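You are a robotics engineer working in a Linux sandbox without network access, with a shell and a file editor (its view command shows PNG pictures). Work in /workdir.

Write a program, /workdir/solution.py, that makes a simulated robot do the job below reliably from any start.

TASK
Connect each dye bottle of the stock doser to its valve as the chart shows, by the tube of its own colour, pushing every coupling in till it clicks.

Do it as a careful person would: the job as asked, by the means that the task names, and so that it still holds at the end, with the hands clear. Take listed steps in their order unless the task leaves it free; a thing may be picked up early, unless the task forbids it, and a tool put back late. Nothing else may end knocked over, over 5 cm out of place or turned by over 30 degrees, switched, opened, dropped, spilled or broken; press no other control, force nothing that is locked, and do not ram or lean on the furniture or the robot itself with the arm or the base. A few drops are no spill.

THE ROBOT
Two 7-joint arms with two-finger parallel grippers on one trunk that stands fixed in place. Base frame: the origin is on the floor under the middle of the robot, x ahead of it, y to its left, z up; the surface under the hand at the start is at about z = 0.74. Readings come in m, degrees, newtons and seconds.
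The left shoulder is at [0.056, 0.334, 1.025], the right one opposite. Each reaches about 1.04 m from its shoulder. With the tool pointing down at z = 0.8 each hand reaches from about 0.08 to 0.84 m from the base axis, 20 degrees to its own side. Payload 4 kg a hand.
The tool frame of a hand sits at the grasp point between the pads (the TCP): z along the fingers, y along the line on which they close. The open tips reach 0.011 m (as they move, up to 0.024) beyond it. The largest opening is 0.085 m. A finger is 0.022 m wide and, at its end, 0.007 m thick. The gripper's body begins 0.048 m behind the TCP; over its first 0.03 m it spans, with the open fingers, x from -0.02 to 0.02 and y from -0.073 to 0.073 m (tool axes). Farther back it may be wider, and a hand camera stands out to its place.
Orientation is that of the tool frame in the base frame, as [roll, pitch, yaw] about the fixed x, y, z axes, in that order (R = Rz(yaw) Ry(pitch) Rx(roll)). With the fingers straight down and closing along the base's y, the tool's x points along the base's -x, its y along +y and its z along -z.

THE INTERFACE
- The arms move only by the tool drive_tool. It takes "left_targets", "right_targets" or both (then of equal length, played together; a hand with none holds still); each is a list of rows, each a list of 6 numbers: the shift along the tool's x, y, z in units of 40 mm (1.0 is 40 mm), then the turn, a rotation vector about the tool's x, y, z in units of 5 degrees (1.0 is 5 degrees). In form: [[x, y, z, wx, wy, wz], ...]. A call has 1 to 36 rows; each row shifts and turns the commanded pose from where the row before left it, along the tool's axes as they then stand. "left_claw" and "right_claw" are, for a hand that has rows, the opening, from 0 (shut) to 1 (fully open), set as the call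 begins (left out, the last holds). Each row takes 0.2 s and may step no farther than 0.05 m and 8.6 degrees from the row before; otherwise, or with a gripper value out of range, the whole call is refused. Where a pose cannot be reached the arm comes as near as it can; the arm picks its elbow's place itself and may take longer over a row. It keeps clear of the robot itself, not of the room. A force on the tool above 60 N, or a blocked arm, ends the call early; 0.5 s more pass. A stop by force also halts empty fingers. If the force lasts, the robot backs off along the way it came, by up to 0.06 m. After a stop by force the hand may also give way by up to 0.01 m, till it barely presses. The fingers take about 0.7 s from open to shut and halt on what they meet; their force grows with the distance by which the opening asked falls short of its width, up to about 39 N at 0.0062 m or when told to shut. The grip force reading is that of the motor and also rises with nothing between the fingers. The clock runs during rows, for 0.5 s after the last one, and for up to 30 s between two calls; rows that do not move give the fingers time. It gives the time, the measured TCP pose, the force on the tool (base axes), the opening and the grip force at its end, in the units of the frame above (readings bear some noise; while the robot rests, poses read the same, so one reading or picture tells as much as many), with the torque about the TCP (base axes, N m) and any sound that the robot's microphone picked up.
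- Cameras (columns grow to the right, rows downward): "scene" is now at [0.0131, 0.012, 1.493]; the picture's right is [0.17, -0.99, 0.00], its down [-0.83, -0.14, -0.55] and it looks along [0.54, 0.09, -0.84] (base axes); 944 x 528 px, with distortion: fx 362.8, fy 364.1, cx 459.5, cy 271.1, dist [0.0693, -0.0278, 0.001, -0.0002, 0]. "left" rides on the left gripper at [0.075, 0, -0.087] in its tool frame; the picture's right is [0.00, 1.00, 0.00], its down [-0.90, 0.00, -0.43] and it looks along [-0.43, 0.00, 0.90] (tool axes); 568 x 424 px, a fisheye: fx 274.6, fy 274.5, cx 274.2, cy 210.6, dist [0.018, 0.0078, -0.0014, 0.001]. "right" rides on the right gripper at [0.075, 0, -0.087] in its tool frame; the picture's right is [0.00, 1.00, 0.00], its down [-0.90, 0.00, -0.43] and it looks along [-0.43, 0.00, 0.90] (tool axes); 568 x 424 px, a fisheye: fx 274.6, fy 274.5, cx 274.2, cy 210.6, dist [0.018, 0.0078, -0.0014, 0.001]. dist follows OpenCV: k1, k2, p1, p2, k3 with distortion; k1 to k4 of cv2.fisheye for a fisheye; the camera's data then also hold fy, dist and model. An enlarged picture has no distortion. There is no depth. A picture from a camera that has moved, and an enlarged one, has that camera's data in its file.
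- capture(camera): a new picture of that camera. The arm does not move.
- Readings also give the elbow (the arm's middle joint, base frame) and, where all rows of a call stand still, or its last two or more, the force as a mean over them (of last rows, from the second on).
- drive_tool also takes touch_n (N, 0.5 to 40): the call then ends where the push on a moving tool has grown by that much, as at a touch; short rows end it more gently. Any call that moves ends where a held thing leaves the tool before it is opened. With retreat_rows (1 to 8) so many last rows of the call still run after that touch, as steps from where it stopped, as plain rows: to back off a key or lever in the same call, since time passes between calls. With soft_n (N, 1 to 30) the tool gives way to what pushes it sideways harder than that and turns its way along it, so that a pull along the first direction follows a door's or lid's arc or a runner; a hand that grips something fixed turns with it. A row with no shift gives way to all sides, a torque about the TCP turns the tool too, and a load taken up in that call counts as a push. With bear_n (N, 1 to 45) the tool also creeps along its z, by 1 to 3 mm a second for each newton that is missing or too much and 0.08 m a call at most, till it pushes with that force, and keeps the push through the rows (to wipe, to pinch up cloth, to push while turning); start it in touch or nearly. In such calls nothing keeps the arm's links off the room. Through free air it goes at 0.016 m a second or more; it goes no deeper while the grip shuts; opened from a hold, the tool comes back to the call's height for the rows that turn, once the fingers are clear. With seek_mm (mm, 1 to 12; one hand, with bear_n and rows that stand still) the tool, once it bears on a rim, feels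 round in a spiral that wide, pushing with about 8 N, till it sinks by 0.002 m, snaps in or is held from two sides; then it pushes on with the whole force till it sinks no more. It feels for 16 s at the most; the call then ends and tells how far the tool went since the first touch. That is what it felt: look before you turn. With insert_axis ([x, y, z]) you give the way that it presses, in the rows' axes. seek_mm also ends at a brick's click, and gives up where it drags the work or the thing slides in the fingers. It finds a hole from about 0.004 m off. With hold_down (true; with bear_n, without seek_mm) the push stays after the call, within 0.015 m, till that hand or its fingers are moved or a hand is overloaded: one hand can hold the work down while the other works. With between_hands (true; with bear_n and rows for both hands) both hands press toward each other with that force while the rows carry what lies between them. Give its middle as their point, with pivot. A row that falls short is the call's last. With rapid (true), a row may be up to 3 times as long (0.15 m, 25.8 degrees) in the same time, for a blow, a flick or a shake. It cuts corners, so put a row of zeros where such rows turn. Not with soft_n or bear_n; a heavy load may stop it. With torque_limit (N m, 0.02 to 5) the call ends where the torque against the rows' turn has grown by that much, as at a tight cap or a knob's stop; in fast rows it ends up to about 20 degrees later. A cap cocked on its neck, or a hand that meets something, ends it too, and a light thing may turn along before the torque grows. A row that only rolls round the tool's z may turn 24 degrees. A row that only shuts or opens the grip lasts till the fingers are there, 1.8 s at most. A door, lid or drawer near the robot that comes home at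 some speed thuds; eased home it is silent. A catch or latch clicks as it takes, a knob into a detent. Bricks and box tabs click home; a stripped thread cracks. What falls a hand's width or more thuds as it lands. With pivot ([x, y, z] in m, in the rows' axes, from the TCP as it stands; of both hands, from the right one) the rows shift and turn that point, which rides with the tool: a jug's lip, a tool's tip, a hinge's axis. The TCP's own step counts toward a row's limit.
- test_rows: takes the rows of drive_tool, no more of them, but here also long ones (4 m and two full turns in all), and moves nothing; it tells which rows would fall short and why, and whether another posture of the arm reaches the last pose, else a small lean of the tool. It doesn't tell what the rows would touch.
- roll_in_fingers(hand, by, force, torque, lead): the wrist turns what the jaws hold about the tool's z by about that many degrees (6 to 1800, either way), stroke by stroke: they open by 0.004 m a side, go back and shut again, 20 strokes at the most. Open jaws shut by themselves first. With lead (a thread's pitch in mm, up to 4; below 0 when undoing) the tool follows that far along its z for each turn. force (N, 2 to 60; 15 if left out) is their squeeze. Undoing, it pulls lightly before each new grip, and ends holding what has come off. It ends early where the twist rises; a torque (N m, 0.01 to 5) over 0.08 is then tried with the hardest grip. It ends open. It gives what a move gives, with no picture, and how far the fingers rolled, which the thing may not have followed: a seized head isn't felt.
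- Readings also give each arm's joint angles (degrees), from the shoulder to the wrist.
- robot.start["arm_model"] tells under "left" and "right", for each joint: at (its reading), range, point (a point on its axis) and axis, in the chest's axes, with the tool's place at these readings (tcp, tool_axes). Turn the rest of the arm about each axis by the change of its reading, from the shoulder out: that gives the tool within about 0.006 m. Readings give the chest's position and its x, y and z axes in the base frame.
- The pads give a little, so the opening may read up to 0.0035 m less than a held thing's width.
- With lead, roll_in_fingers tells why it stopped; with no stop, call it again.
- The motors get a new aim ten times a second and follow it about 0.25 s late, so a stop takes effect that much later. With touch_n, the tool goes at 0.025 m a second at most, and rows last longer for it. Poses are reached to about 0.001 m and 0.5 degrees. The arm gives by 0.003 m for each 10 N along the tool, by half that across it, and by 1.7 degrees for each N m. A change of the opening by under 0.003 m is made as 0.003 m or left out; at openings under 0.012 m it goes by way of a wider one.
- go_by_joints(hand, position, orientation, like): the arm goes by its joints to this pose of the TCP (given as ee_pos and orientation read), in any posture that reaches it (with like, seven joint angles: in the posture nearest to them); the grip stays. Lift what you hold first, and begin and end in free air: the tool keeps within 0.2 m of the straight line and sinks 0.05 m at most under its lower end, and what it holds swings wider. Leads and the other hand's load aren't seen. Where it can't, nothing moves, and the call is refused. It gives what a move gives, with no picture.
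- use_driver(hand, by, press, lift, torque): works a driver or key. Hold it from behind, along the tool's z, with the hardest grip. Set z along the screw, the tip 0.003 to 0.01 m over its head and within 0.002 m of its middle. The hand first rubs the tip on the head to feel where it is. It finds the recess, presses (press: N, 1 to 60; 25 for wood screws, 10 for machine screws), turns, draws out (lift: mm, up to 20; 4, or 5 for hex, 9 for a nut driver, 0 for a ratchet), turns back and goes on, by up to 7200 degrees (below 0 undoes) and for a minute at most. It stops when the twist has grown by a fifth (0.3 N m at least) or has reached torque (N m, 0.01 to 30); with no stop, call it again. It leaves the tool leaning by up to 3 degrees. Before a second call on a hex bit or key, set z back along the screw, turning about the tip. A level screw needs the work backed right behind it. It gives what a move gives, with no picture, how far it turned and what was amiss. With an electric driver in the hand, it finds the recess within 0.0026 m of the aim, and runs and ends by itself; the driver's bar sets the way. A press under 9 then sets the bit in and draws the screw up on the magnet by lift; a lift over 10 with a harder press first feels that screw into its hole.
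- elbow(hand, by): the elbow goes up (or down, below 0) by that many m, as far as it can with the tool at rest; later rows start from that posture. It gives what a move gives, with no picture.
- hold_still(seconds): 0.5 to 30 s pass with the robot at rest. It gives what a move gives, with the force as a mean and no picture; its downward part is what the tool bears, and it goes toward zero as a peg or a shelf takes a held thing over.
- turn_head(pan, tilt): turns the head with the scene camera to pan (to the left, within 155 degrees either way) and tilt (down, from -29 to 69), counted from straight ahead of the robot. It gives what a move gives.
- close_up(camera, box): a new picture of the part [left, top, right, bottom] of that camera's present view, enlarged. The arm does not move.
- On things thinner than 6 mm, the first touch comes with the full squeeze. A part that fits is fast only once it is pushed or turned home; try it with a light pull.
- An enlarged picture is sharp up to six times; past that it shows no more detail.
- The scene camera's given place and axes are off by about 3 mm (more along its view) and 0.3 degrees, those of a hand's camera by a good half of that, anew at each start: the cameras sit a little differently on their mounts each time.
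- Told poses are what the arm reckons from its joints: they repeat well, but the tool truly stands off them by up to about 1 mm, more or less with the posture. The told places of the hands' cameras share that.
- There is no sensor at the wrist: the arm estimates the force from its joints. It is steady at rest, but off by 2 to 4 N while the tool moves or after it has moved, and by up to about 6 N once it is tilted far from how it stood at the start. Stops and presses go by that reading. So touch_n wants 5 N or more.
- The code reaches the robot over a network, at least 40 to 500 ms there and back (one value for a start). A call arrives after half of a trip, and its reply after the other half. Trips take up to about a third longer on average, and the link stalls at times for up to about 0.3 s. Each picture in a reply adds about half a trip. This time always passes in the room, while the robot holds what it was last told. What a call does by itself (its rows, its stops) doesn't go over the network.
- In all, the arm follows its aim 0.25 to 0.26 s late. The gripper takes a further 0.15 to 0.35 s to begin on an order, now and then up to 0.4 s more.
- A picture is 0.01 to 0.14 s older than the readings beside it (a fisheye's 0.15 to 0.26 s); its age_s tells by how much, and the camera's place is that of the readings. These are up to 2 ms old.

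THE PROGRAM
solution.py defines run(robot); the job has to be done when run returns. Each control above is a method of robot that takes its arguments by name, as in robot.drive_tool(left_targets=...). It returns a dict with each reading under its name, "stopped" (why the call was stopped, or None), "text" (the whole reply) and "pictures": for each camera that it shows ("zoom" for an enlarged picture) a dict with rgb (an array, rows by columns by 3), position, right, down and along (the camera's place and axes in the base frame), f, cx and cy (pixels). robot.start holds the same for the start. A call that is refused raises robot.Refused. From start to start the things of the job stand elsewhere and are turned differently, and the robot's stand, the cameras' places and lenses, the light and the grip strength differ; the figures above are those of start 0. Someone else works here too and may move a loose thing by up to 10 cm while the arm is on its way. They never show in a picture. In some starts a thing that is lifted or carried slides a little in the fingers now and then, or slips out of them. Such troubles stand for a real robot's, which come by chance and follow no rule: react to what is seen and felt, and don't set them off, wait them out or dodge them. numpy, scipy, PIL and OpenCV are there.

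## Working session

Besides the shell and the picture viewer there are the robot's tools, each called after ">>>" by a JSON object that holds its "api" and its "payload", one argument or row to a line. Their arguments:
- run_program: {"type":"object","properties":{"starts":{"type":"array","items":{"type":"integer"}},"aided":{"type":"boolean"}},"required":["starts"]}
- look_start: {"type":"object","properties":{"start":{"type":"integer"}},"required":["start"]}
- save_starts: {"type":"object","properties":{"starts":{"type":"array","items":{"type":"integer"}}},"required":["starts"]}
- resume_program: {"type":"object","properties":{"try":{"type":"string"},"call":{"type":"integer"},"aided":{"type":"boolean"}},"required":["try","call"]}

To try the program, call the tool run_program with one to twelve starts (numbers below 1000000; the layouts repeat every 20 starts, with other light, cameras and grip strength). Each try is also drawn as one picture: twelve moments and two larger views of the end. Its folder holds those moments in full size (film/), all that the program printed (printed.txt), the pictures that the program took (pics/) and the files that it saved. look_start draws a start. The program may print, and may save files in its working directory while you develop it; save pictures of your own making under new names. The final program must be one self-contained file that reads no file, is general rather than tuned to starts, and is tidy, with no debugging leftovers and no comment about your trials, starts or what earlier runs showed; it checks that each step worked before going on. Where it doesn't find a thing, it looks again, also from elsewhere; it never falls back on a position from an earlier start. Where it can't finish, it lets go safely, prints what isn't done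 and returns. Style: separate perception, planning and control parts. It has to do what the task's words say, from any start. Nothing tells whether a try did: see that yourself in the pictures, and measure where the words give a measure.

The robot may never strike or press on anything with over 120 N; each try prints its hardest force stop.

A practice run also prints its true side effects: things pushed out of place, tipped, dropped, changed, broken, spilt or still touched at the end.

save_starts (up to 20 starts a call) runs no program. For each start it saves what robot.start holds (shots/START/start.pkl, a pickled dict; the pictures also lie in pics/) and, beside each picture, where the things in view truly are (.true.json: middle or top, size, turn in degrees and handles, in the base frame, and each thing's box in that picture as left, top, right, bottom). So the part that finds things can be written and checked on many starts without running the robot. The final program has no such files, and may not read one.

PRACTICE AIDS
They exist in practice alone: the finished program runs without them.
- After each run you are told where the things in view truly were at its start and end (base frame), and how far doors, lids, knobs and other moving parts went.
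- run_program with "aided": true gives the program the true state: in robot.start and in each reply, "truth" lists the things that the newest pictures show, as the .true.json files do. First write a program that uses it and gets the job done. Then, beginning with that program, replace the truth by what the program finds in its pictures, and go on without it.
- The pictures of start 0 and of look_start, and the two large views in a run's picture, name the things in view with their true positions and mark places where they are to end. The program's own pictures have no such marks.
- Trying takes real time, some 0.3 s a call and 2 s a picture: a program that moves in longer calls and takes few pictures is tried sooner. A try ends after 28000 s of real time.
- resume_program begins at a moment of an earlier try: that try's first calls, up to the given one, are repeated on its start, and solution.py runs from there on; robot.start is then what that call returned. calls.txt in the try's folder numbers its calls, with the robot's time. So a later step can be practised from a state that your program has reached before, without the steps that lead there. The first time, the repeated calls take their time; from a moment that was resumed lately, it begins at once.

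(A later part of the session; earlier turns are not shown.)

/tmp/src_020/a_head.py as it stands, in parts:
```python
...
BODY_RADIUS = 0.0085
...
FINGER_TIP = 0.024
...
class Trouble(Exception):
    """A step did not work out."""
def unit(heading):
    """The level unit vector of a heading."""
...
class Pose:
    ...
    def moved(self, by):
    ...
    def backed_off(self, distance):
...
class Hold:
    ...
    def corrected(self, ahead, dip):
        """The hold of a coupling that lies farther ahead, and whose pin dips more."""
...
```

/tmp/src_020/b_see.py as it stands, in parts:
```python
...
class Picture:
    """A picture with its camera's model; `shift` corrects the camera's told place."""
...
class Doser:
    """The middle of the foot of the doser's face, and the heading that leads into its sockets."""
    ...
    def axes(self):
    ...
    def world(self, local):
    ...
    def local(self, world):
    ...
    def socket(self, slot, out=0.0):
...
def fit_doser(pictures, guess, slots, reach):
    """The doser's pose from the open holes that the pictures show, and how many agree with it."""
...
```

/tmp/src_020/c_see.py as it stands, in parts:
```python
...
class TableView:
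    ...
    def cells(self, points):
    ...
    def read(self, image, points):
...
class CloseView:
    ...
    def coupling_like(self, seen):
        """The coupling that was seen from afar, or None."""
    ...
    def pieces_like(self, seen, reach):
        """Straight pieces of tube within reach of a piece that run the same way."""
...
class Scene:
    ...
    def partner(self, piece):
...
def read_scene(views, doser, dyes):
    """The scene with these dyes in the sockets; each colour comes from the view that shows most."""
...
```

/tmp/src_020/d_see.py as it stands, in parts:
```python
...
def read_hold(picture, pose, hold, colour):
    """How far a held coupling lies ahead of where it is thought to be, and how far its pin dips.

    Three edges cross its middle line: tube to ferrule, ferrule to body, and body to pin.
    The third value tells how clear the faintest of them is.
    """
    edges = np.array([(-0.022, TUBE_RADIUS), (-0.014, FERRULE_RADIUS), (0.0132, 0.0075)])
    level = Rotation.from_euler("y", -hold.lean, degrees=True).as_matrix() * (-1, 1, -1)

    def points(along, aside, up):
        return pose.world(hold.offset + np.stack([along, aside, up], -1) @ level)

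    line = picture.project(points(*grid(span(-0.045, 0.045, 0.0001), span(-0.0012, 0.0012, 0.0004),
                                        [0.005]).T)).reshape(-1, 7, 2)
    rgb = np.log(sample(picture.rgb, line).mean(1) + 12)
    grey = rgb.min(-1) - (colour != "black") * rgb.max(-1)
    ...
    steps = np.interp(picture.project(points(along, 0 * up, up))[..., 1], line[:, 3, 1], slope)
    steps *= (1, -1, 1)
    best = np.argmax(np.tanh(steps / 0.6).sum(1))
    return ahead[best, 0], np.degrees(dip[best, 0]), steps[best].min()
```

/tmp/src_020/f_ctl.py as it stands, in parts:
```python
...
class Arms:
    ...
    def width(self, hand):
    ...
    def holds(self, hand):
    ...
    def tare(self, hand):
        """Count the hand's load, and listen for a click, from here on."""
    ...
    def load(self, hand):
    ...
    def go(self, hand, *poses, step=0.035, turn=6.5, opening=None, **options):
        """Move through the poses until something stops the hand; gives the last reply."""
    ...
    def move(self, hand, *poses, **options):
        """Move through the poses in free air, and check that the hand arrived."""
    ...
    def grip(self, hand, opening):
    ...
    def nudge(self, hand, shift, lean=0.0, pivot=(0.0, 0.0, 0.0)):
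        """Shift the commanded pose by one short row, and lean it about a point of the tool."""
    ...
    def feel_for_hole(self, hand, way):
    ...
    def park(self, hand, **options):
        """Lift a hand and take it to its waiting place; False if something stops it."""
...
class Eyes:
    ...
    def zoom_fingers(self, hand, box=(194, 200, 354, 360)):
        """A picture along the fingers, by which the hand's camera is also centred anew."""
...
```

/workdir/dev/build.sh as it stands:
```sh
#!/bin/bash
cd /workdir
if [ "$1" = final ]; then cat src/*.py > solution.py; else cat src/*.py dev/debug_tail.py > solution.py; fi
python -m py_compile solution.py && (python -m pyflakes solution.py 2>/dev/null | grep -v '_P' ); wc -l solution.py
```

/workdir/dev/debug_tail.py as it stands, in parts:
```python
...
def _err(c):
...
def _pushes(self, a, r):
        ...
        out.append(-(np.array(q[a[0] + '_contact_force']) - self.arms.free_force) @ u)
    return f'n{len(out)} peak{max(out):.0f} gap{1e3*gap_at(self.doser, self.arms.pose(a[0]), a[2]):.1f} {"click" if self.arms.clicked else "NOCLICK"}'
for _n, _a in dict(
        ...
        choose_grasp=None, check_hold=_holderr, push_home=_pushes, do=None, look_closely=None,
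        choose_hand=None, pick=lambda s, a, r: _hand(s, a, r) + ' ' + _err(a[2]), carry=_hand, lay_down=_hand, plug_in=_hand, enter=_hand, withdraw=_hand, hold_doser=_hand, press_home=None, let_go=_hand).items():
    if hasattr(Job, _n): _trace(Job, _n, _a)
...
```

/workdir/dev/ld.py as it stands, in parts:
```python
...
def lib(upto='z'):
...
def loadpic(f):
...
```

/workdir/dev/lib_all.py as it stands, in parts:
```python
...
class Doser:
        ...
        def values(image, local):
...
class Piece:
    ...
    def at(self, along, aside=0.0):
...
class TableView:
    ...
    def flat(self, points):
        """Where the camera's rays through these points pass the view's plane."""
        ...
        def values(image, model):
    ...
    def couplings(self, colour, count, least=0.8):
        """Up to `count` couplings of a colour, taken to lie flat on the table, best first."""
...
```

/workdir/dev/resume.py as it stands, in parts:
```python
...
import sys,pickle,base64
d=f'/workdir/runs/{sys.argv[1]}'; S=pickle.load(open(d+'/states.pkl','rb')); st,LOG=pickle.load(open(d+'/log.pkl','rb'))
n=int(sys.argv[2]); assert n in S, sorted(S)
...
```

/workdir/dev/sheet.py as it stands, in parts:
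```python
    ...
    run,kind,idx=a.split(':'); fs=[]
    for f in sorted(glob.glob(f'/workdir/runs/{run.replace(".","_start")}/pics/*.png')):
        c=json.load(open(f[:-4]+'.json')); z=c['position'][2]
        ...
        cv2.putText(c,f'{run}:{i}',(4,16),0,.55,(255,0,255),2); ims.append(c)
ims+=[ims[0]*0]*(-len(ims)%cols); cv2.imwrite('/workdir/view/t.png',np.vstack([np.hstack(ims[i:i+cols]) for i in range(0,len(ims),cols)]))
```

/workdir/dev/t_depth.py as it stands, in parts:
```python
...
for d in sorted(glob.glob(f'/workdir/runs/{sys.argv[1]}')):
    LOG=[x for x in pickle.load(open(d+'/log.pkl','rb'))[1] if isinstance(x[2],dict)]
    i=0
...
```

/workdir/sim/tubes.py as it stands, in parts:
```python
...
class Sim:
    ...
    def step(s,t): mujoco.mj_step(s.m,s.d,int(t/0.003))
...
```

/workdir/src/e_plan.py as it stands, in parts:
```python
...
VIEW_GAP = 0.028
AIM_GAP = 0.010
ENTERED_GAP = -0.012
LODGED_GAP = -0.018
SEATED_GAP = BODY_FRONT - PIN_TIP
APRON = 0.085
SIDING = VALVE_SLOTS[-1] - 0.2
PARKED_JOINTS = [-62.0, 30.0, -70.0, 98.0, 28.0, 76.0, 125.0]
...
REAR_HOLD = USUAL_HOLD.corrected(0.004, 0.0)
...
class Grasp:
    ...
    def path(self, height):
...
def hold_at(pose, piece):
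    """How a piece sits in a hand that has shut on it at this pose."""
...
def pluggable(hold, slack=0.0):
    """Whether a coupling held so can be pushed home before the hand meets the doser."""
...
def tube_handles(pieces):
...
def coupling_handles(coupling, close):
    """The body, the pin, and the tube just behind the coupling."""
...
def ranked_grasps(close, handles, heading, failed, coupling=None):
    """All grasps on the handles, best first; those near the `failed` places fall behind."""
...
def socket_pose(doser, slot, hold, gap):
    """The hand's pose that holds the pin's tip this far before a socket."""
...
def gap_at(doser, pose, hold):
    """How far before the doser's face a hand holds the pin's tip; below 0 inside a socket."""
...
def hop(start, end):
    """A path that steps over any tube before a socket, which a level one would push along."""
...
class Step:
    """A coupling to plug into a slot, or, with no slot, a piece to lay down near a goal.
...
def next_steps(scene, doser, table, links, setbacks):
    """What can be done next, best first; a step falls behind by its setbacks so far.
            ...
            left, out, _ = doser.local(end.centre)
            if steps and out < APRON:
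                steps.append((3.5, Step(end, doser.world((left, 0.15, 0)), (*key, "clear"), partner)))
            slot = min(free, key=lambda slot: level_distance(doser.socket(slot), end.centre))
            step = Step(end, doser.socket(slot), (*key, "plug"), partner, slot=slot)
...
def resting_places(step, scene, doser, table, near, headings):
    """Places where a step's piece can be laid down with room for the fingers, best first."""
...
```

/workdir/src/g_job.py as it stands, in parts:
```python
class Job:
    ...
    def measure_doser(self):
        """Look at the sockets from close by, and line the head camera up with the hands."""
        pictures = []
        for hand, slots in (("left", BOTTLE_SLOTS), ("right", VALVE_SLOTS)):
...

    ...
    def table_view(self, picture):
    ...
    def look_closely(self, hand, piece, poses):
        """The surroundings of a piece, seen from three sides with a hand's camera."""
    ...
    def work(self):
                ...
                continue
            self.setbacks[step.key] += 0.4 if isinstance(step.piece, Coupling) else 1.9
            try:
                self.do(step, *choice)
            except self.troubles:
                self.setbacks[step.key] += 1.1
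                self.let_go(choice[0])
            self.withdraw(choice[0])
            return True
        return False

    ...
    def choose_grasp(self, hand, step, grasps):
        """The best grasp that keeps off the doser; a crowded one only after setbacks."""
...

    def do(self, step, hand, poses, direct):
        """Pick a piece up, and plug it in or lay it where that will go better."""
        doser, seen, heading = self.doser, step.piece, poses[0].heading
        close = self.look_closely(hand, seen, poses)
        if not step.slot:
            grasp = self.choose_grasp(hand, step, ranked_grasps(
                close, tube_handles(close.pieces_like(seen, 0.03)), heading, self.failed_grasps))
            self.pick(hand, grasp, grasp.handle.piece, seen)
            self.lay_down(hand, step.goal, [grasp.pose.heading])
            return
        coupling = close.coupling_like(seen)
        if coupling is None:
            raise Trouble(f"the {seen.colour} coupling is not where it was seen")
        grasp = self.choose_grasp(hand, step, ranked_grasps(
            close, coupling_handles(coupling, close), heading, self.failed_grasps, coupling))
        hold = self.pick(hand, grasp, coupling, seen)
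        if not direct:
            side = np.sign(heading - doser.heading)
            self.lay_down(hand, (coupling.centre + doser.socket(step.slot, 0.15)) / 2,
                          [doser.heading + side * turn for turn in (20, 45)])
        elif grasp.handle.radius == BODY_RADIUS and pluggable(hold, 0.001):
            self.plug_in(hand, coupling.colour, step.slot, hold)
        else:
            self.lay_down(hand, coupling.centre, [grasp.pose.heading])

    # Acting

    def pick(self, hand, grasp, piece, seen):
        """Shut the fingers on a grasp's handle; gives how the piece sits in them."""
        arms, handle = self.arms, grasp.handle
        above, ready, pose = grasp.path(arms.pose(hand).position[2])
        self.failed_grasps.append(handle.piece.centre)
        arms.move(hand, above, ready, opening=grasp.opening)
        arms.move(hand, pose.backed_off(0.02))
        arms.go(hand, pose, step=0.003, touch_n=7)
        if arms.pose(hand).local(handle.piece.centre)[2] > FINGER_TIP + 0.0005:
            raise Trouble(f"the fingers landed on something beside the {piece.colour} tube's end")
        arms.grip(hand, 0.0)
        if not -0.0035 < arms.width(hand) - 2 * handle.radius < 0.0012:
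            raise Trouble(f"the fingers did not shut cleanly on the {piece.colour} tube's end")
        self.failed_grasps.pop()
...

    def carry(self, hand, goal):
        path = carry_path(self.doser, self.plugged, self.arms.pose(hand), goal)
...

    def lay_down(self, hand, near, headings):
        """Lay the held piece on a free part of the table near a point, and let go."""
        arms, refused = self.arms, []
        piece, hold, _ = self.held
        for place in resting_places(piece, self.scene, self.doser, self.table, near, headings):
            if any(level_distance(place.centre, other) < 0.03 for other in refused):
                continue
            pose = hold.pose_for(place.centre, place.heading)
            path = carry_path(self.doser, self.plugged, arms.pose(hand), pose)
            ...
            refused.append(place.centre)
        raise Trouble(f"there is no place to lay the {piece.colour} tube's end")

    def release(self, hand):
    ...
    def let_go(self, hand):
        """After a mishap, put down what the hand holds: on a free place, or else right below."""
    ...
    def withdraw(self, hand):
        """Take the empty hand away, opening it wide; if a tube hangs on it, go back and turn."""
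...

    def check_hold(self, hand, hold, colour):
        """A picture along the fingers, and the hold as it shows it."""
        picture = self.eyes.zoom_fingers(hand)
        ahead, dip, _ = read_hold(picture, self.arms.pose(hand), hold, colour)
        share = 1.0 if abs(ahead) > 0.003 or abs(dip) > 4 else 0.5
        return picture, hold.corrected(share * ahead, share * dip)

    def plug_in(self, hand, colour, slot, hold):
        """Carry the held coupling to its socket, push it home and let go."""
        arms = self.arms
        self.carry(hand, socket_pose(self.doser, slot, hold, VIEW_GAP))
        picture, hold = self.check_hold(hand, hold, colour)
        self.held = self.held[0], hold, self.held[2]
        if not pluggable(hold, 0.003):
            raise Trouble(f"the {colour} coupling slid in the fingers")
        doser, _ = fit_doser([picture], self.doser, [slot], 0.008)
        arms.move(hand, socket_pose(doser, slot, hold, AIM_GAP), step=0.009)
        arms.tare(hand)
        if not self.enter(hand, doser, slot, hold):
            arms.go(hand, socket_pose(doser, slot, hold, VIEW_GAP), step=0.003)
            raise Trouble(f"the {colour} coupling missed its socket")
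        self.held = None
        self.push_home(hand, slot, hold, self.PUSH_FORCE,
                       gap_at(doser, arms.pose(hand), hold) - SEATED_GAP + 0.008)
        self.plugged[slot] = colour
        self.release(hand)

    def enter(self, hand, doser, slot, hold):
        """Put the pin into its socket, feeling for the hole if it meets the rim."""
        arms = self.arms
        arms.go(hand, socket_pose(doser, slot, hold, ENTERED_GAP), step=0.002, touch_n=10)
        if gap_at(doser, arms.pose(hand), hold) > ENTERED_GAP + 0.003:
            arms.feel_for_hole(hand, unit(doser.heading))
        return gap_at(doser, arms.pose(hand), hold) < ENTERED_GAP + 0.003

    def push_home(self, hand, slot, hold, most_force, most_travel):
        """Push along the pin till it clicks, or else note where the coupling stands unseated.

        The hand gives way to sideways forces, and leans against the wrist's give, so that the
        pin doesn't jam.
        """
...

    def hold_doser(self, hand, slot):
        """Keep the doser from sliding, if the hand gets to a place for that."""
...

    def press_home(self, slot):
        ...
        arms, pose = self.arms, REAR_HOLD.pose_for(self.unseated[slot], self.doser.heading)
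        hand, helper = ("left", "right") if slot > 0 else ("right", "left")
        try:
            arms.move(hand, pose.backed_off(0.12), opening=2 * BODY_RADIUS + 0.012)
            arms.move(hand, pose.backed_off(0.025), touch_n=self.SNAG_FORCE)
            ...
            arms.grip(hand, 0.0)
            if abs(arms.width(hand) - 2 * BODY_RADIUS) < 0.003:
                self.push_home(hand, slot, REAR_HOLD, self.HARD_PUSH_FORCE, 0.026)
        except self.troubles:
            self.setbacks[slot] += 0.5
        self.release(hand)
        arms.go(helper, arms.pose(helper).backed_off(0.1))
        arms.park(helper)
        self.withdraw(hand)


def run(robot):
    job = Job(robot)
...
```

```bash
cd /workdir && python - <<'EOF'
p='src/g_job.py'; s=open(p).read()
def rep(a,b):
    global s
    assert s.count(a)==1,a
    s=s.replace(a,b)
rep('''            self.setbacks[step.key] += 0.4 if isinstance(step.piece, Coupling) else 1.9
            try:
                self.do(step, *choice)
            except self.troubles:
                self.setbacks[step.key] += 1.1
                self.let_go(choice[0])
''','''            try:
                self.do(step, *choice)
            except self.troubles:
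                self.setbacks[step.key] += 1.1
                self.let_go(choice[0])
            self.setbacks[step.key] += 0.4 if isinstance(step.piece, Coupling) else 2.0
''')
a=s.index('    def do(self'); b=s.index('    def carry(self')
s=s[:a]+'''    def do(self, step, hand, poses, direct):
        """Pick a piece up, and plug it in or lay it where that will go better."""
        doser, seen, heading = self.doser, step.piece, poses[0].heading
        close, coupling = self.look_closely(hand, seen, poses), None
        if isinstance(seen, Coupling):
            coupling = close.coupling_like(seen)
            if coupling is None:
                raise Trouble(f"the {seen.colour} coupling is not where it was seen")
            handles = coupling_handles(coupling, close)
        else:
            handles = tube_handles(close.pieces_like(seen, 0.03))
        grasp = self.choose_grasp(
            hand, step, ranked_grasps(close, handles, heading, self.failed_grasps, coupling))
        self.pick(hand, grasp)
        hold = hold_at(self.arms.pose(hand), coupling or grasp.handle.piece)
        self.held = step, hold
        if not step.slot:
            self.lay_down(hand, step.goal, [grasp.pose.heading])
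        elif not direct:
            side = np.sign(heading - doser.heading)
            self.lay_down(hand, (coupling.centre + doser.socket(step.slot, 0.15)) / 2,
                          [doser.heading + side * turn for turn in (20, 45)])
        elif grasp.handle.radius == BODY_RADIUS and pluggable(hold, 0.001):
            self.plug_in(hand, step, hold)
        else:
            self.lay_down(hand, coupling.centre, [grasp.pose.heading])

    # Acting

    def pick(self, hand, grasp):
        """Shut the fingers on a grasp's handle."""
        arms, piece = self.arms, grasp.handle.piece
        above, ready, pose = grasp.path(arms.pose(hand).position[2])
        self.failed_grasps.append(piece.centre)
        arms.move(hand, above, ready, opening=grasp.opening)
        arms.move(hand, pose.backed_off(0.02))
        arms.go(hand, pose, step=0.003, touch_n=7)
        if arms.pose(hand).local(piece.centre)[2] > FINGER_TIP + 0.0005:
            raise Trouble(f"the fingers landed on something beside the {piece.colour} tube's end")
        arms.grip(hand, 0.0)
        if not -0.0035 < arms.width(hand) - 2 * grasp.handle.radius < 0.0012:
            raise Trouble(f"the fingers did not shut cleanly on the {piece.colour} tube's end")
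        self.failed_grasps.pop()

'''+s[b:]
rep('''        piece, hold, _ = self.held
        for place in resting_places(piece, self.scene''','''        step, hold = self.held
        for place in resting_places(step, self.scene''')
rep('''        raise Trouble(f"there is no place to lay the {piece.colour} tube's end")''','''        raise Trouble(f"there is no place to lay the {step.piece.colour} tube's end")''')
rep('''            piece, hold, _ = self.held
            pose = arms.pose(hand)
            try:
                self.lay_down(hand, (piece.centre + pose.position) / 2, [pose.heading])
''','''            piece, pose = self.held[0].piece, arms.pose(hand)
            try:
                self.lay_down(hand, (piece.centre + pose.position) / 2, [pose.heading])
''')
a=s.index('    def check_hold(self'); b=s.index('    def hold_doser(self')
s=s[:a]+'''    def check_hold(self, hand, hold, colour):
        """A picture along the fingers, and the hold as it shows it."""
        picture = self.eyes.zoom_fingers(hand)
        return picture, hold.corrected(*read_hold(picture, self.arms.pose(hand), hold, colour))

    def plug_in(self, hand, step, hold):
        """Carry the held coupling to its socket, push it home and let go."""
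        arms, colour, slot = self.arms, step.piece.colour, step.slot
        self.carry(hand, socket_pose(self.doser, slot, hold, VIEW_GAP))
        picture, hold = self.check_hold(hand, hold, colour)
        self.held = step, hold
        if not pluggable(hold, 0.003):
            raise Trouble(f"the {colour} coupling slid in the fingers")
        doser, _ = fit_doser([picture], self.doser, [slot], 0.008)
        arms.move(hand, *hop(arms.pose(hand), socket_pose(doser, slot, hold, AIM_GAP)), step=0.009)
        arms.tare(hand)
        if self.enter(hand, doser, slot, hold):
            self.push_home(hand, hold, self.PUSH_FORCE)
        self.leave_in(hand, slot, gap_at(self.doser, arms.pose(hand), hold) < LODGED_GAP)
        self.release(hand)

    def enter(self, hand, doser, slot, hold):
        """Put the pin into its socket, feeling for the hole if it meets the rim."""
        arms = self.arms
        arms.go(hand, socket_pose(doser, slot, hold, ENTERED_GAP), step=0.002, touch_n=10)
        if gap_at(doser, arms.pose(hand), hold) > ENTERED_GAP + 0.003:
            arms.feel_for_hole(hand, unit(doser.heading))
        return gap_at(doser, arms.pose(hand), hold) < ENTERED_GAP + 0.007

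    def push_home(self, hand, hold, most_force):
        """Push along the pin till it clicks, or will go no farther.

        The hand gives way to sideways forces, and leans against the wrist's give, so that the
        pin doesn't jam.
        """
        arms, ahead = self.arms, unit(self.doser.heading)
        force, push, lean = np.zeros(3), 0.0, 0.0
        for _ in range(30):
            turn = 0.05 * push - lean
            reply = arms.nudge(hand, 0.002 * ahead + 0.0002 * (force - (force @ ahead) * ahead),
                               turn, hold.offset)
            force, lean = arms.load(hand), lean + turn
            push = max(-force @ ahead, 0.0)
            if (arms.clicked or reply["stopped"] or push > most_force
                    or gap_at(self.doser, arms.pose(hand), hold) < SEATED_GAP - 0.01):
                break
        arms.nudge(hand, -0.0004 * push * ahead, -lean, hold.offset)

    def leave_in(self, hand, slot, unclicked_too):
        """Note that the held coupling is in its socket, or else draw it back for a new try."""
        arms, (step, hold), pose = self.arms, self.held, self.arms.pose(hand)
        self.unseated.pop(slot, None)
        self.plugged.pop(slot, None)
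        if not arms.clicked and not unclicked_too:
            back = VIEW_GAP - gap_at(self.doser, pose, hold)
            arms.go(hand, pose.moved(back * self.doser.axes[1]), step=0.003)
            if arms.holds(hand):
                raise Trouble(f"the {step.piece.colour} coupling did not go home")
        self.plugged[slot], self.held = step.piece.colour, None
        if not arms.clicked:
            self.unseated[slot] = pose.world(hold.offset)

'''+s[b:]
rep('''            if abs(arms.width(hand) - 2 * BODY_RADIUS) < 0.003:
                self.push_home(hand, slot, REAR_HOLD, self.HARD_PUSH_FORCE, 0.026)
        except self.troubles:
            self.setbacks[slot] += 0.5
        self.release(hand)
        arms.go(helper, arms.pose(helper).backed_off(0.1))
        arms.park(helper)
        self.withdraw(hand)
''','''            if abs(arms.width(hand) - 2 * BODY_RADIUS) < 0.003:
                self.held = Step(end, end.centre, (), self.scene.partner(end)), REAR_HOLD
                self.push_home(hand, REAR_HOLD, self.HARD_PUSH_FORCE)
                self.leave_in(hand, slot, False)
        except self.troubles:
            self.setbacks[slot] += 0.5
        arms.go(helper, arms.pose(helper).backed_off(0.1))
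        arms.park(helper)
        self.let_go(hand)
        self.withdraw(hand)
''')
rep('''        hand, helper = ("left", "right") if slot > 0 else ("right", "left")
''','''        hand, helper = ("left", "right") if slot > 0 else ("right", "left")
        end = self.scene.plugged[slot]
''')
open(p,'w').write(s)

p='src/d_see.py'; s=open(p).read()
rep('''    Three edges cross its middle line: tube to ferrule, ferrule to body, and body to pin.
    The third value tells how clear the faintest of them is.
''','''    Three edges cross its middle line: tube to ferrule, ferrule to body, and body to pin.
    The play of the camera's mount shows as a small shift with an opposite dip; that is taken off.
''')
rep('''    steps *= (1, -1, 1)
    best = np.argmax(np.tanh(steps / 0.6).sum(1))
    return ahead[best, 0], np.degrees(dip[best, 0]), steps[best].min()
''','''    best = np.argmax(np.tanh(steps * (1, -1, 1) / 0.6).sum(1))
    ahead, dip = ahead[best, 0], np.degrees(dip[best, 0])
    play = np.clip(ahead, -0.004, 0.004)
    return ahead - 0.75 * play, 0.85 * (dip + 450 * play)
''')
open(p,'w').write(s)
EOF
grep -n "def local" -A6 src/b_see.py | head -30; grep -n "def axes" -A5 src/b_see.py; grep -n "def socket" -A4 src/b_see.py
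```

```text
80:def local_white(rgb, reach):
81-    """The background's colour, with everything darker and narrower than `reach` pixels gone."""
82-    shrink = max(1, reach // 14)
83-    small = cv2.resize(rgb, None, fx=1 / shrink, fy=1 / shrink, interpolation=cv2.INTER_AREA) + 1
84-    kernel = cv2.getStructuringElement(cv2.MORPH_ELLIPSE, (reach // shrink | 1,) * 2)
85-    lowest = small.min(-1, keepdims=True)
86-    level = cv2.blur(cv2.morphologyEx(lowest, cv2.MORPH_CLOSE, kernel), (3, 3))[..., None]
--
107:    def local(self, world):
108-        return (np.asarray(world) - (self.x, self.y, TABLE_Z)) @ self.axes.T
109-
110-    def socket(self, slot, out=0.0):
111-        return self.world((slot, out, SOCKET_HEIGHT))
112-
113-    def corners(self, box):
101:    def axes(self):
102-        return np.stack([unit(self.heading + 90), -unit(self.heading), UP])
103-
104-    def world(self, local):
105-        return np.asarray(local) @ self.axes + (self.x, self.y, TABLE_Z)
106-
110:    def socket(self, slot, out=0.0):
111-        return self.world((slot, out, SOCKET_HEIGHT))
112-
113-    def corners(self, box):
114-        return self.world(grid(*zip(*box)))
```

```bash
cd /workdir && cat dev/brief.py && python - <<'EOF'
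p='dev/debug_tail.py'; s=open(p).read()
s=s.replace("self.arms.pose(a[0]), a[2]):.1f}","self.arms.pose(a[0]), a[1]):.1f}")
s=s.replace("_err(a[2]), carry","_err(a[1].handle.piece), carry")
s=s.replace("enter=_hand,","enter=_hand, leave_in=_hand,")
open(p,'w').write(s)
EOF
```

```text
# usage: brief.py RUNGLOB ; one short line for each start
import sys,glob,re
for d in sorted(glob.glob(f'/workdir/runs/{sys.argv[1]}'),key=lambda d:(d.split('_')[0],int(d.split('start')[1]))):
    out=[]
    try: lines=open(d+'/notes.txt').read().split('\n')
    except Exception: print(d,'no notes'); continue
    n=0;t='';told=None;d0=dl=None
    for l in lines:
        m=re.search(r'survey\[\].*plugged \[(.*?)\] (.*)',l)
        if m:
            n+=1; p=len(m[1].split(',')) if m[1] else 0; k=m[2].count('(')
            if p+k!=8: out.append(f'<s{n}: {p}+{k}>')
        m=re.search(r'^#\d+-(\d+).*choose_hand\[<(\w+) (\w+)\(.*? (\S+)>\] -> (.*)',l)
        if m:
            c=m[5].strip(' []').split(); told=None
            sl={'0.21':'B','0.158':'B','0.106':'B','0.054':'B','None':''}.get(m[4],'V')
            out.append(f'| {n}#{m[1]} {m[2] if m[2]!="plug" else ""}{m[3][:3]}{sl} '+('NONE' if c[0]=='None' else c[0][0]+'%.0f'%float(c[1].split(',')[3])+('' if c[1].endswith(',0.0)') else '~')+('' if c[-1]=='True' or not sl else '(via)')))
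        m=re.search(r'choose_grasp.*-> G\(r(.*?),.*c(.*?)\)',l)
        if m and (m[1]!='8.5' or float(m[2])>1): out.append({'8.5':'body','3.0':'pin','2.5':'tube'}[m[1]]+m[2][:3])
        m=re.search(r' (\w+)\[.*TROUBLE (.*?) (P\(|$)',l+' ')
        if m and m[2]!=told: told=m[2]; out.append('!'+re.sub(r'the |coupling |fingers ','',m[2])[:32].strip())
        m=re.search(r'push_home.* peak(\S+) gap(\S+)',l)
        if m: out.append(f'p{m[1]}'+('NOCLICK' if 'NOCLICK' in l else ''))
        m=re.search(r'^#(\d+)-.* hold_doser',l)
        if m: out.append(f'| #{m[1]} HOLD')
        m=re.search(r'^#(\d+)-(\d+) withdraw',l)
        if m and int(m[2])-int(m[1])>6: out.append('HOOK%d'%(int(m[2])-int(m[1])))
        if 'regrip[' in l: out.append('REGRIP')
        if 'first touch' in l: out.append('SEEK')
        if 'thud' in l: out.append('THUD')
        if re.search(r' lay_down\[.*-> None',l): out.append('laid')
        m=re.search(r' t(\d+)\.\d',l)
        if m: t=m[1]
        if 'doser truth' in l:
            c,y=eval(l.split('truth')[1]); d0=d0 or (c,y); d1=(c,y); dl=dl or c
            if max(abs(a-b) for a,b in zip(c,dl))>0.0045: dl=c; out.append('DOSER%.0f'%(1e3*((c[0]-d0[0][0])**2+(c[1]-d0[0][1])**2)**.5))
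    print('==',d.split('/')[-1],f't={t}',' '.join(out)); print('   ',open(d+'/printed.txt').read().strip().split('\n')[-1][:200])
```

```bash
cd /workdir && sed -i 's/^        if .regrip\[. in l.*$/        if " leave_in" in l and "NOCLICK" in l: pass/' dev/brief.py && cat dev/ld.py && cat > dev/t_steps.py <<'EOF'
# usage: t_steps.py RUN:call ... ; draws the first steps planned at the survey before that call
from ld import *; L=lib()
from collections import Counter
import glob
ims=[]
for a in sys.argv[1:]:
    run,n=a.split(':'); n=int(n); d=f'/workdir/runs/{run.replace(".","_start")}'
    S=pickle.load(open(d+'/states.pkl','rb'))[n]; LOG=[x for x in pickle.load(open(d+'/log.pkl','rb'))[1] if isinstance(x[2],dict)]
    k=sum(len(x[2]['pictures']) for x in LOG[:n]); fs=sorted(f for f in glob.glob(d+'/pics/*.png') if '000_' not in f)[:k]
    f=[f for f in fs if 'zoom' in f and json.load(open(f[:-4]+'.json'))['position'][2]>1.3][-1]
    P=L.Picture(loadpic(f),S['offsets']['scene']); D=L.Doser(*S['doser'])
    v=L.table_view(P,D,S['plugged'],[]); sc=L.read_scene([v],D,S['plugged'])
    steps=L.next_steps(sc,D,S['table'],S['links'],Counter())
    im=np.uint8(v.rgb[:,:,::-1]).copy(); px=lambda p:tuple(np.int32(v.cells(p)))
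    cv2.polylines(im,[np.int32(v.cells(np.c_[S['table'][:,0],np.zeros(len(S['table']))]))],True,(0,160,0),1)
    print(a,[(s.key) for s in steps[:5]])
    for s,c in zip(steps[:3],((255,0,255),(0,140,255),(255,200,0))):
        if s.slot: cv2.arrowedLine(im,px(s.piece.centre),px(s.goal),c,1,tipLength=.05); continue
        p=L.resting_places(s,sc,D,S['table'],s.goal,[s.piece.heading])[0]
        cv2.arrowedLine(im,px(s.piece.centre),px(p.centre),c,2,tipLength=.1); cv2.circle(im,px(s.goal),4,c,1)
    im=np.ascontiguousarray(im[::-1,::-1][110:580,80:880]); im=cv2.resize(im,None,fx=.8,fy=.8,interpolation=cv2.INTER_AREA); cv2.putText(im,a,(4,16),0,.55,(255,0,255),2); ims.append(im)
ims+=[ims[0]*0]*(-len(ims)%3); cv2.imwrite('/workdir/view/t.png',np.vstack([np.hstack(ims[i:i+3]) for i in range(0,len(ims),3)]))
EOF
dev/build.sh && cd dev && python t_steps.py 020.35:97 020.35:289 020.35:394 020.32:272 020.32:320 020.32:351 020.21:102 020.24:98 020.36:312 020.29:273 020.22:301 020.28:105
```

```text
import glob, pickle, time, numpy as np, cv2, json, os
def lib(upto='z'):
    src=''.join(open(f).read() for f in sorted(glob.glob('/workdir/src/*.py')))
    open('/workdir/dev/lib_all.py','w').write(src)
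    import importlib, lib_all; return importlib.reload(lib_all)
def survey(s): return pickle.load(open(f'/workdir/runs/010_start{s}/survey.pkl','rb'))
def truth(s): return json.load(open(f'/workdir/shots/{s}/pics/000_scene.true.json'))['things']
def loadpic(f):
    c={k:(np.array(v) if isinstance(v,list) else v) for k,v in json.load(open(f[:-4]+'.json')).items()}
    c['rgb']=cv2.imread(f)[:,:,::-1].copy(); return c
1853 solution.pyTraceback (most recent call last):
  File "/workdir/dev/t_steps.py", line 6, in <module>
    for a in sys.argv[1:]:
             ^^^
NameError: name 'sys' is not defined. Did you forget to import 'sys'?
```

```bash
cd /workdir/dev && sed -i 's/^import glob$/import glob,sys/' t_steps.py && python t_steps.py 020.35:97 020.35:289 020.35:394 020.32:272 020.32:320 020.32:351 020.21:102 020.24:98 020.36:312 020.29:273 020.22:301 020.28:105
```

```text
020.35:97 [('blue', 2, 0, 'clear'), ('blue', 2, 1, 'clear'), ('yellow', 2, 0, 'plug'), ('yellow', 2, 1, 'plug'), ('yellow', 2, 0, 'draw')]
020.35:289 [('blue', 1, 0, 'plug'), ('blue', 1, 0, 'draw'), ('red', 2, 0, 'plug'), ('red', 2, 1, 'plug'), ('red', 2, 0, 'draw')]
020.35:394 [('blue', 1, 0, 'plug'), ('blue', 1, 0, 'draw'), ('red', 2, 0, 'plug'), ('red', 2, 1, 'plug'), ('red', 2, 0, 'draw')]
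020.32:272 [('red', 'shelter'), ('red', 'shelter'), ('red', 2, 0, 'draw'), ('red', 2, 1, 'draw')]
020.32:320 [('red', 1, 0, 'plug'), ('red', 1, 0, 'draw')]
020.32:351 [('red', 1, 0, 'plug'), ('red', 1, 0, 'draw')]
020.21:102 [('blue', 2, 0, 'clear'), ('blue', 2, 1, 'clear'), ('yellow', 2, 0, 'plug'), ('yellow', 2, 1, 'plug'), ('yellow', 2, 0, 'draw')]
020.24:98 [('yellow', 2, 0, 'plug'), ('yellow', 2, 1, 'plug'), ('yellow', 2, 0, 'draw'), ('yellow', 2, 1, 'draw'), ('blue', 2, 0, 'plug')]
020.36:312 [('red', 'shelter'), ('red', 'shelter'), ('red', 2, 0, 'draw'), ('red', 2, 1, 'draw')]
020.29:273 [('red', 2, 0, 'plug'), ('red', 2, 1, 'plug'), ('red', 2, 0, 'draw'), ('red', 2, 1, 'draw')]
020.22:301 [('red', 2, 0, 'plug'), ('red', 2, 1, 'plug'), ('red', 2, 0, 'draw'), ('red', 2, 1, 'draw')]
020.28:105 [('blue', 2, 0, 'clear'), ('yellow', 2, 0, 'plug'), ('yellow', 2, 1, 'plug'), ('yellow', 2, 0, 'draw'), ('yellow', 2, 1, 'draw')]
```

View /workdir/view/t.png

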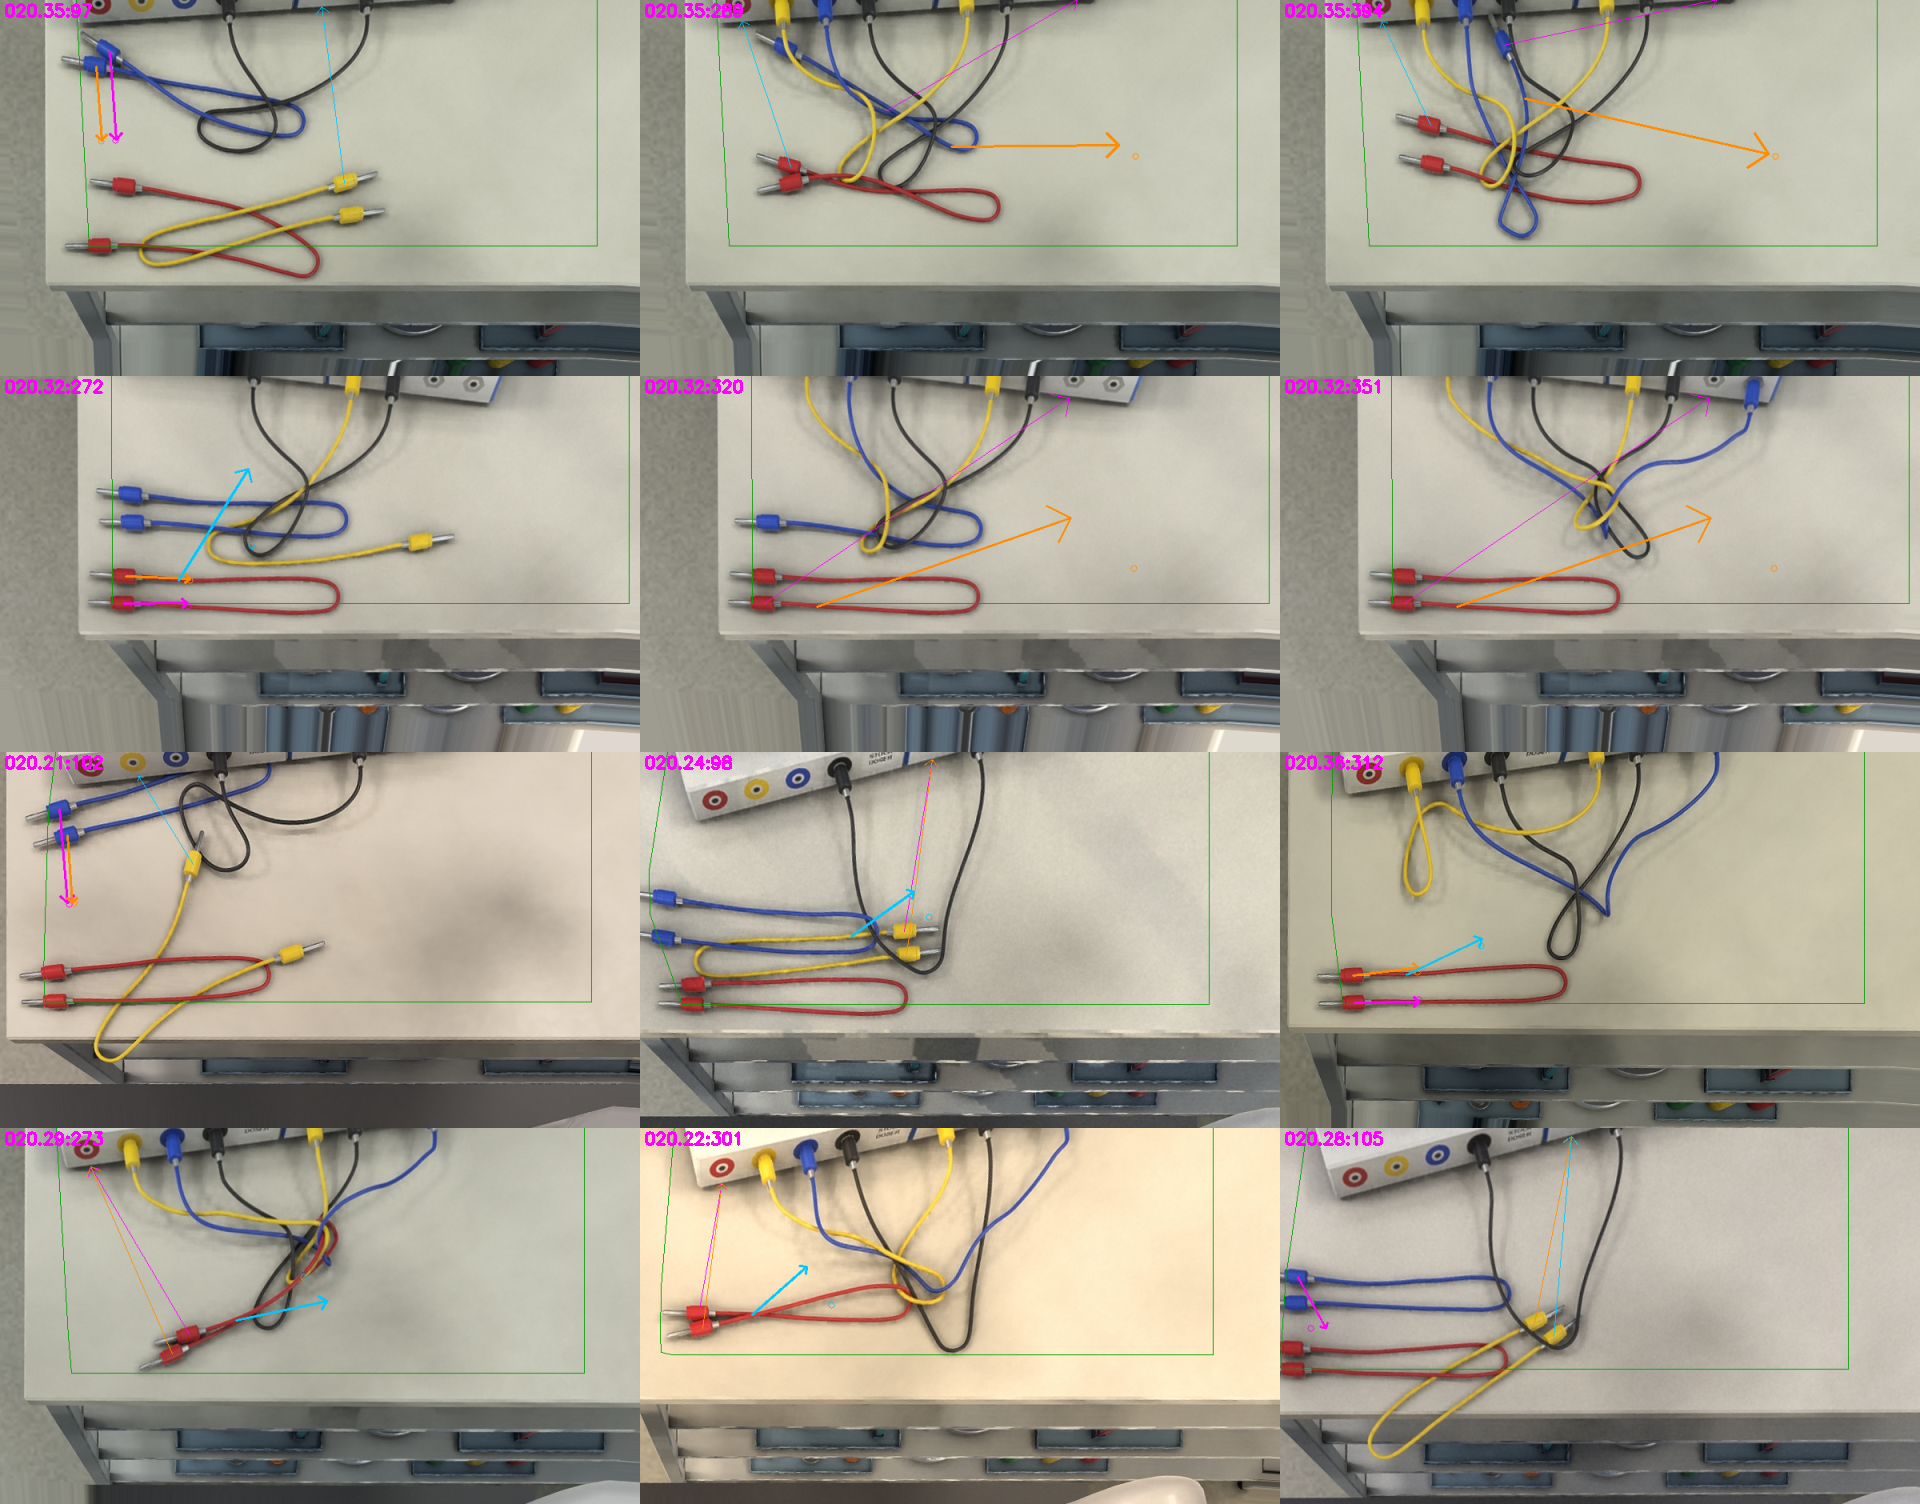

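```bash
cd /workdir && grep -h "survey\[" runs/020_*/notes.txt | grep -o "[a-z]*([^)]*,s[0-9.]*)" | sed 's/.*,s//; s/)//' | sort -n | awk '{a[int($1*10)]++} END{for(k in a) print k/10, a[k]}' | sort -n | tr '\n' ';'; echo; python - <<'EOF'
# survey detections against the truth, in aided runs
import pickle,glob,re,numpy as np
for d in sorted(glob.glob('/workdir/runs/020_*')+glob.glob('/workdir/runs/018_*')):
    LOG=[x for x in pickle.load(open(d+'/log.pkl','rb'))[1] if isinstance(x[2],dict)]
    for l in open(d+'/notes.txt'):
        m=re.match(r'#(\d+)-(\d+) survey',l)
        if not m: continue
        T=[x[2]['truth'] for x in LOG[int(m[1]):int(m[2])] if x[2].get('truth')]
        if not T: continue
        T=[t for t in T[0] if 'coupling' in t['name']]
        for c,x,y,h,s in re.findall(r'(\w+)\(([-\d.]+),([-\d.]+),[\d.]+,([-\d]+),[-\d]+,s([\d.]+)',l):
            p=np.array([float(x),float(y)])+0.0115*np.array([np.cos(np.radians(float(h))),np.sin(np.radians(float(h)))])
            e=[(np.linalg.norm(p-t['centre'][:2]),t['centre'],t['tilt']) for t in T if t['name'].startswith(c)]
            if not e or min(e)[0]>0.016: print(d[-11:],m[2],c,x,y,h,s,[(round(a,3),b,tt) for a,b,tt in sorted(e)[:1]])
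EOF
```

```text
0.8 8;0.9 6;1 8;1.1 34;1.2 62;1.3 147;1.4 285;1.5 37;
018_start15 482 red 0.424 -0.445 128 1.12 [(np.float64(0.086), [0.359, -0.372, 0.849], 35)]
018_start15 482 blue 0.655 -0.488 -132 1.14 [(np.float64(0.043), [0.629, -0.458, 0.789], 81)]
018_start15 496 blue 0.636 -0.482 -142 1.16 [(np.float64(0.026), [0.625, -0.463, 0.773], 90)]
018_start15 519 blue 0.638 -0.487 -152 1.10 [(np.float64(0.03), [0.625, -0.463, 0.773], 90)]
018_start15 542 blue 0.635 -0.484 -142 1.16 [(np.float64(0.028), [0.625, -0.463, 0.773], 90)]
018_start15 565 blue 0.635 -0.483 -143 1.15 [(np.float64(0.027), [0.625, -0.463, 0.773], 91)]
018_start15 587 blue 0.635 -0.483 -143 1.15 [(np.float64(0.027), [0.625, -0.463, 0.773], 91)]
018_start15 611 blue 0.635 -0.483 -143 1.15 [(np.float64(0.027), [0.625, -0.463, 0.773], 90)]
018_start15 640 blue 0.634 -0.484 -143 1.16 [(np.float64(0.028), [0.625, -0.463, 0.773], 90)]
018_start15 666 red 0.601 -0.448 -138 0.96 [(np.float64(0.027), [0.591, -0.429, 0.773], 90)]
018_start15 666 blue 0.634 -0.484 -143 1.16 [(np.float64(0.028), [0.625, -0.463, 0.773], 90)]
018_start15 689 red 0.601 -0.448 -138 0.94 [(np.float64(0.027), [0.591, -0.429, 0.773], 90)]
018_start15 689 blue 0.635 -0.483 -142 1.18 [(np.float64(0.027), [0.625, -0.463, 0.773], 90)]
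/018_start3 276 blue 0.535 -0.149 22 1.44 [(np.float64(0.021), [0.526, -0.138, 0.782], 131)]
/018_start3 652 red 0.338 -0.238 -82 0.93 [(np.float64(0.312), [0.322, -0.561, 0.304], 34)]
/018_start3 652 blue 0.401 -0.327 -172 0.87 [(np.float64(0.198), [0.24, -0.458, 0.887], 54)]
/018_start3 658 red 0.272 -0.261 159 0.92 [(np.float64(0.379), [0.46, -0.58, 0.772], 92)]
/018_start3 658 blue 0.360 -0.376 -172 0.98 [(np.float64(0.198), [0.287, -0.566, 0.516], 86)]
/018_start3 674 red 0.337 -0.325 -52 0.91 [(np.float64(0.324), [0.5, -0.618, 0.772], 91)]
/018_start3 674 blue 0.401 -0.427 -166 0.98 [(np.float64(0.21), [0.31, -0.624, 0.529], 85)]
/018_start3 690 red 0.400 -0.362 -172 0.96 [(np.float64(0.315), [0.342, -0.675, 0.376], 2)]
/018_start3 690 blue 0.579 -0.528 131 1.07 [(np.float64(0.176), [0.563, -0.695, 0.773], 90)]
/018_start3 707 red 0.411 -0.366 -173 0.94 [(np.float64(0.325), [0.55, -0.656, 0.773], 90)]
/018_start3 707 blue 0.488 -0.463 -171 1.00 [(np.float64(0.214), [0.376, -0.654, 0.558], 85)]
020_start35 258 blue 0.532 -0.076 61 0.96 [(np.float64(0.131), [0.649, 0.003, 0.773], 90)]
020_start35 273 blue 0.532 -0.075 61 0.97 [(np.float64(0.131), [0.649, 0.003, 0.773], 90)]
020_start35 288 blue 0.532 -0.075 61 0.97 [(np.float64(0.131), [0.649, 0.003, 0.773], 90)]
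020_start35 596 blue 0.480 -0.129 132 0.81 [(np.float64(0.171), [0.633, -0.178, 0.748], 80)]
020_start35 690 red 0.586 0.209 93 0.87 [(np.float64(0.032), [0.617, 0.227, 0.708], 52)]
020_start36 16 black 0.480 -0.117 101 0.85 [(np.float64(0.146), [0.522, -0.245, 0.748], 87)]
```

```bash
cd /workdir && python - <<'EOF'
p='src/e_plan.py'; s=open(p).read()
s=s.replace("APRON = 0.085\n","")
s=s.replace("""            if steps and out < APRON:
                steps.append((3.5, Step(end, doser.world((left, 0.15, 0)), (*key, "clear"), partner)))
""","""            if steps and out < 0.08 and abs(left) < 0.27:
                goal = doser.world((left, 0.15, 0.0))
                steps.append((3.5, Step(end, goal, (*key, "clear"), partner)))
""")
open(p,'w').write(s)
EOF
dev/build.sh
cat > dev/t_feat.py <<'EOF'
# features of coupling candidates in the surveys of aided runs, with labels from the truth
from ld import *; import glob,sys,re
import lib_all as L
rows=[]
def feats(v,c):
    def val(img,model): return v.read(img,v.flat(c.at(model[:,0],model[:,1])))
    dye=v.dyes[c.colour]; oth=np.clip(v.tint-dye,0,1); col=np.clip(oth-(v.dyes['black'] if c.colour!='black' else 0),0,1)
    left=L.unit(c.heading+90)[:2]; side=val(v.slopes,v.PIN_SIDES)@left
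    st=min(np.abs(np.median(side.reshape(-1,4),0)).mean()/0.08,1)
    return [val(i,m).mean() for i in (dye,col) for m in (v.BODY,v.FLANKS,v.ENDS,v.TUBE,v.PIN)]+[val(v.tint,v.PIN).mean(),st]
for d in sorted(glob.glob('/workdir/runs/'+sys.argv[1])):
    ST=pickle.load(open(d+'/states.pkl','rb')); LOG=[x for x in pickle.load(open(d+'/log.pkl','rb'))[1] if isinstance(x[2],dict)]
    fs={tuple(np.round(np.r_[c['along'],c['f']],4)):[] for c in []}
    files=[f for f in sorted(glob.glob(d+'/pics/*zoom*.png')) if json.load(open(f[:-4]+'.json'))['position'][2]>1.3]
    calls=[i for i,x in enumerate(LOG) if x[0]=='close_up' and x[1]['camera']=='scene']
    if len(files)!=len(calls): print(d,len(files),len(calls)); continue
    for n,S in ST.items():
        k=max(j for j,i in enumerate(calls) if i<n); T=[t for t in LOG[calls[k]][2].get('truth',[]) if 'coupling' in t['name']]
        if not T: continue
        P=L.Picture(loadpic(files[k]),S['offsets']['scene']); D=L.Doser(*S['doser']); v=L.table_view(P,D,S['plugged'],[])
        for colour in L.COLOURS:
            need=2-list(S['plugged'].values()).count(colour)
            if not need: continue
            for c in v.couplings(colour,need+2,0.55):
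                e=[(np.linalg.norm(v.flat(np.array(t['centre']))[:2]-c.at(0.0115)[:2]),t) for t in T if t['name'].startswith(colour)]
                rows.append(dict(run=d[-11:],call=n,file=files[k],colour=colour,pos=c.centre,heading=c.heading,score=c.score,err=min([x[0] for x in e],default=1),need=need,f=feats(v,c)))
pickle.dump(rows,open(f'/tmp/feat_{sys.argv[2]}.pkl','wb')); print(len(rows))
EOF
cd dev && python -c "from ld import *; lib()" && (nohup sh -c "python t_feat.py '020_*' 020; python t_feat.py '018_*' 018" > /tmp/feat.log 2>&1 &)
```

```text
1853 solution.py
```

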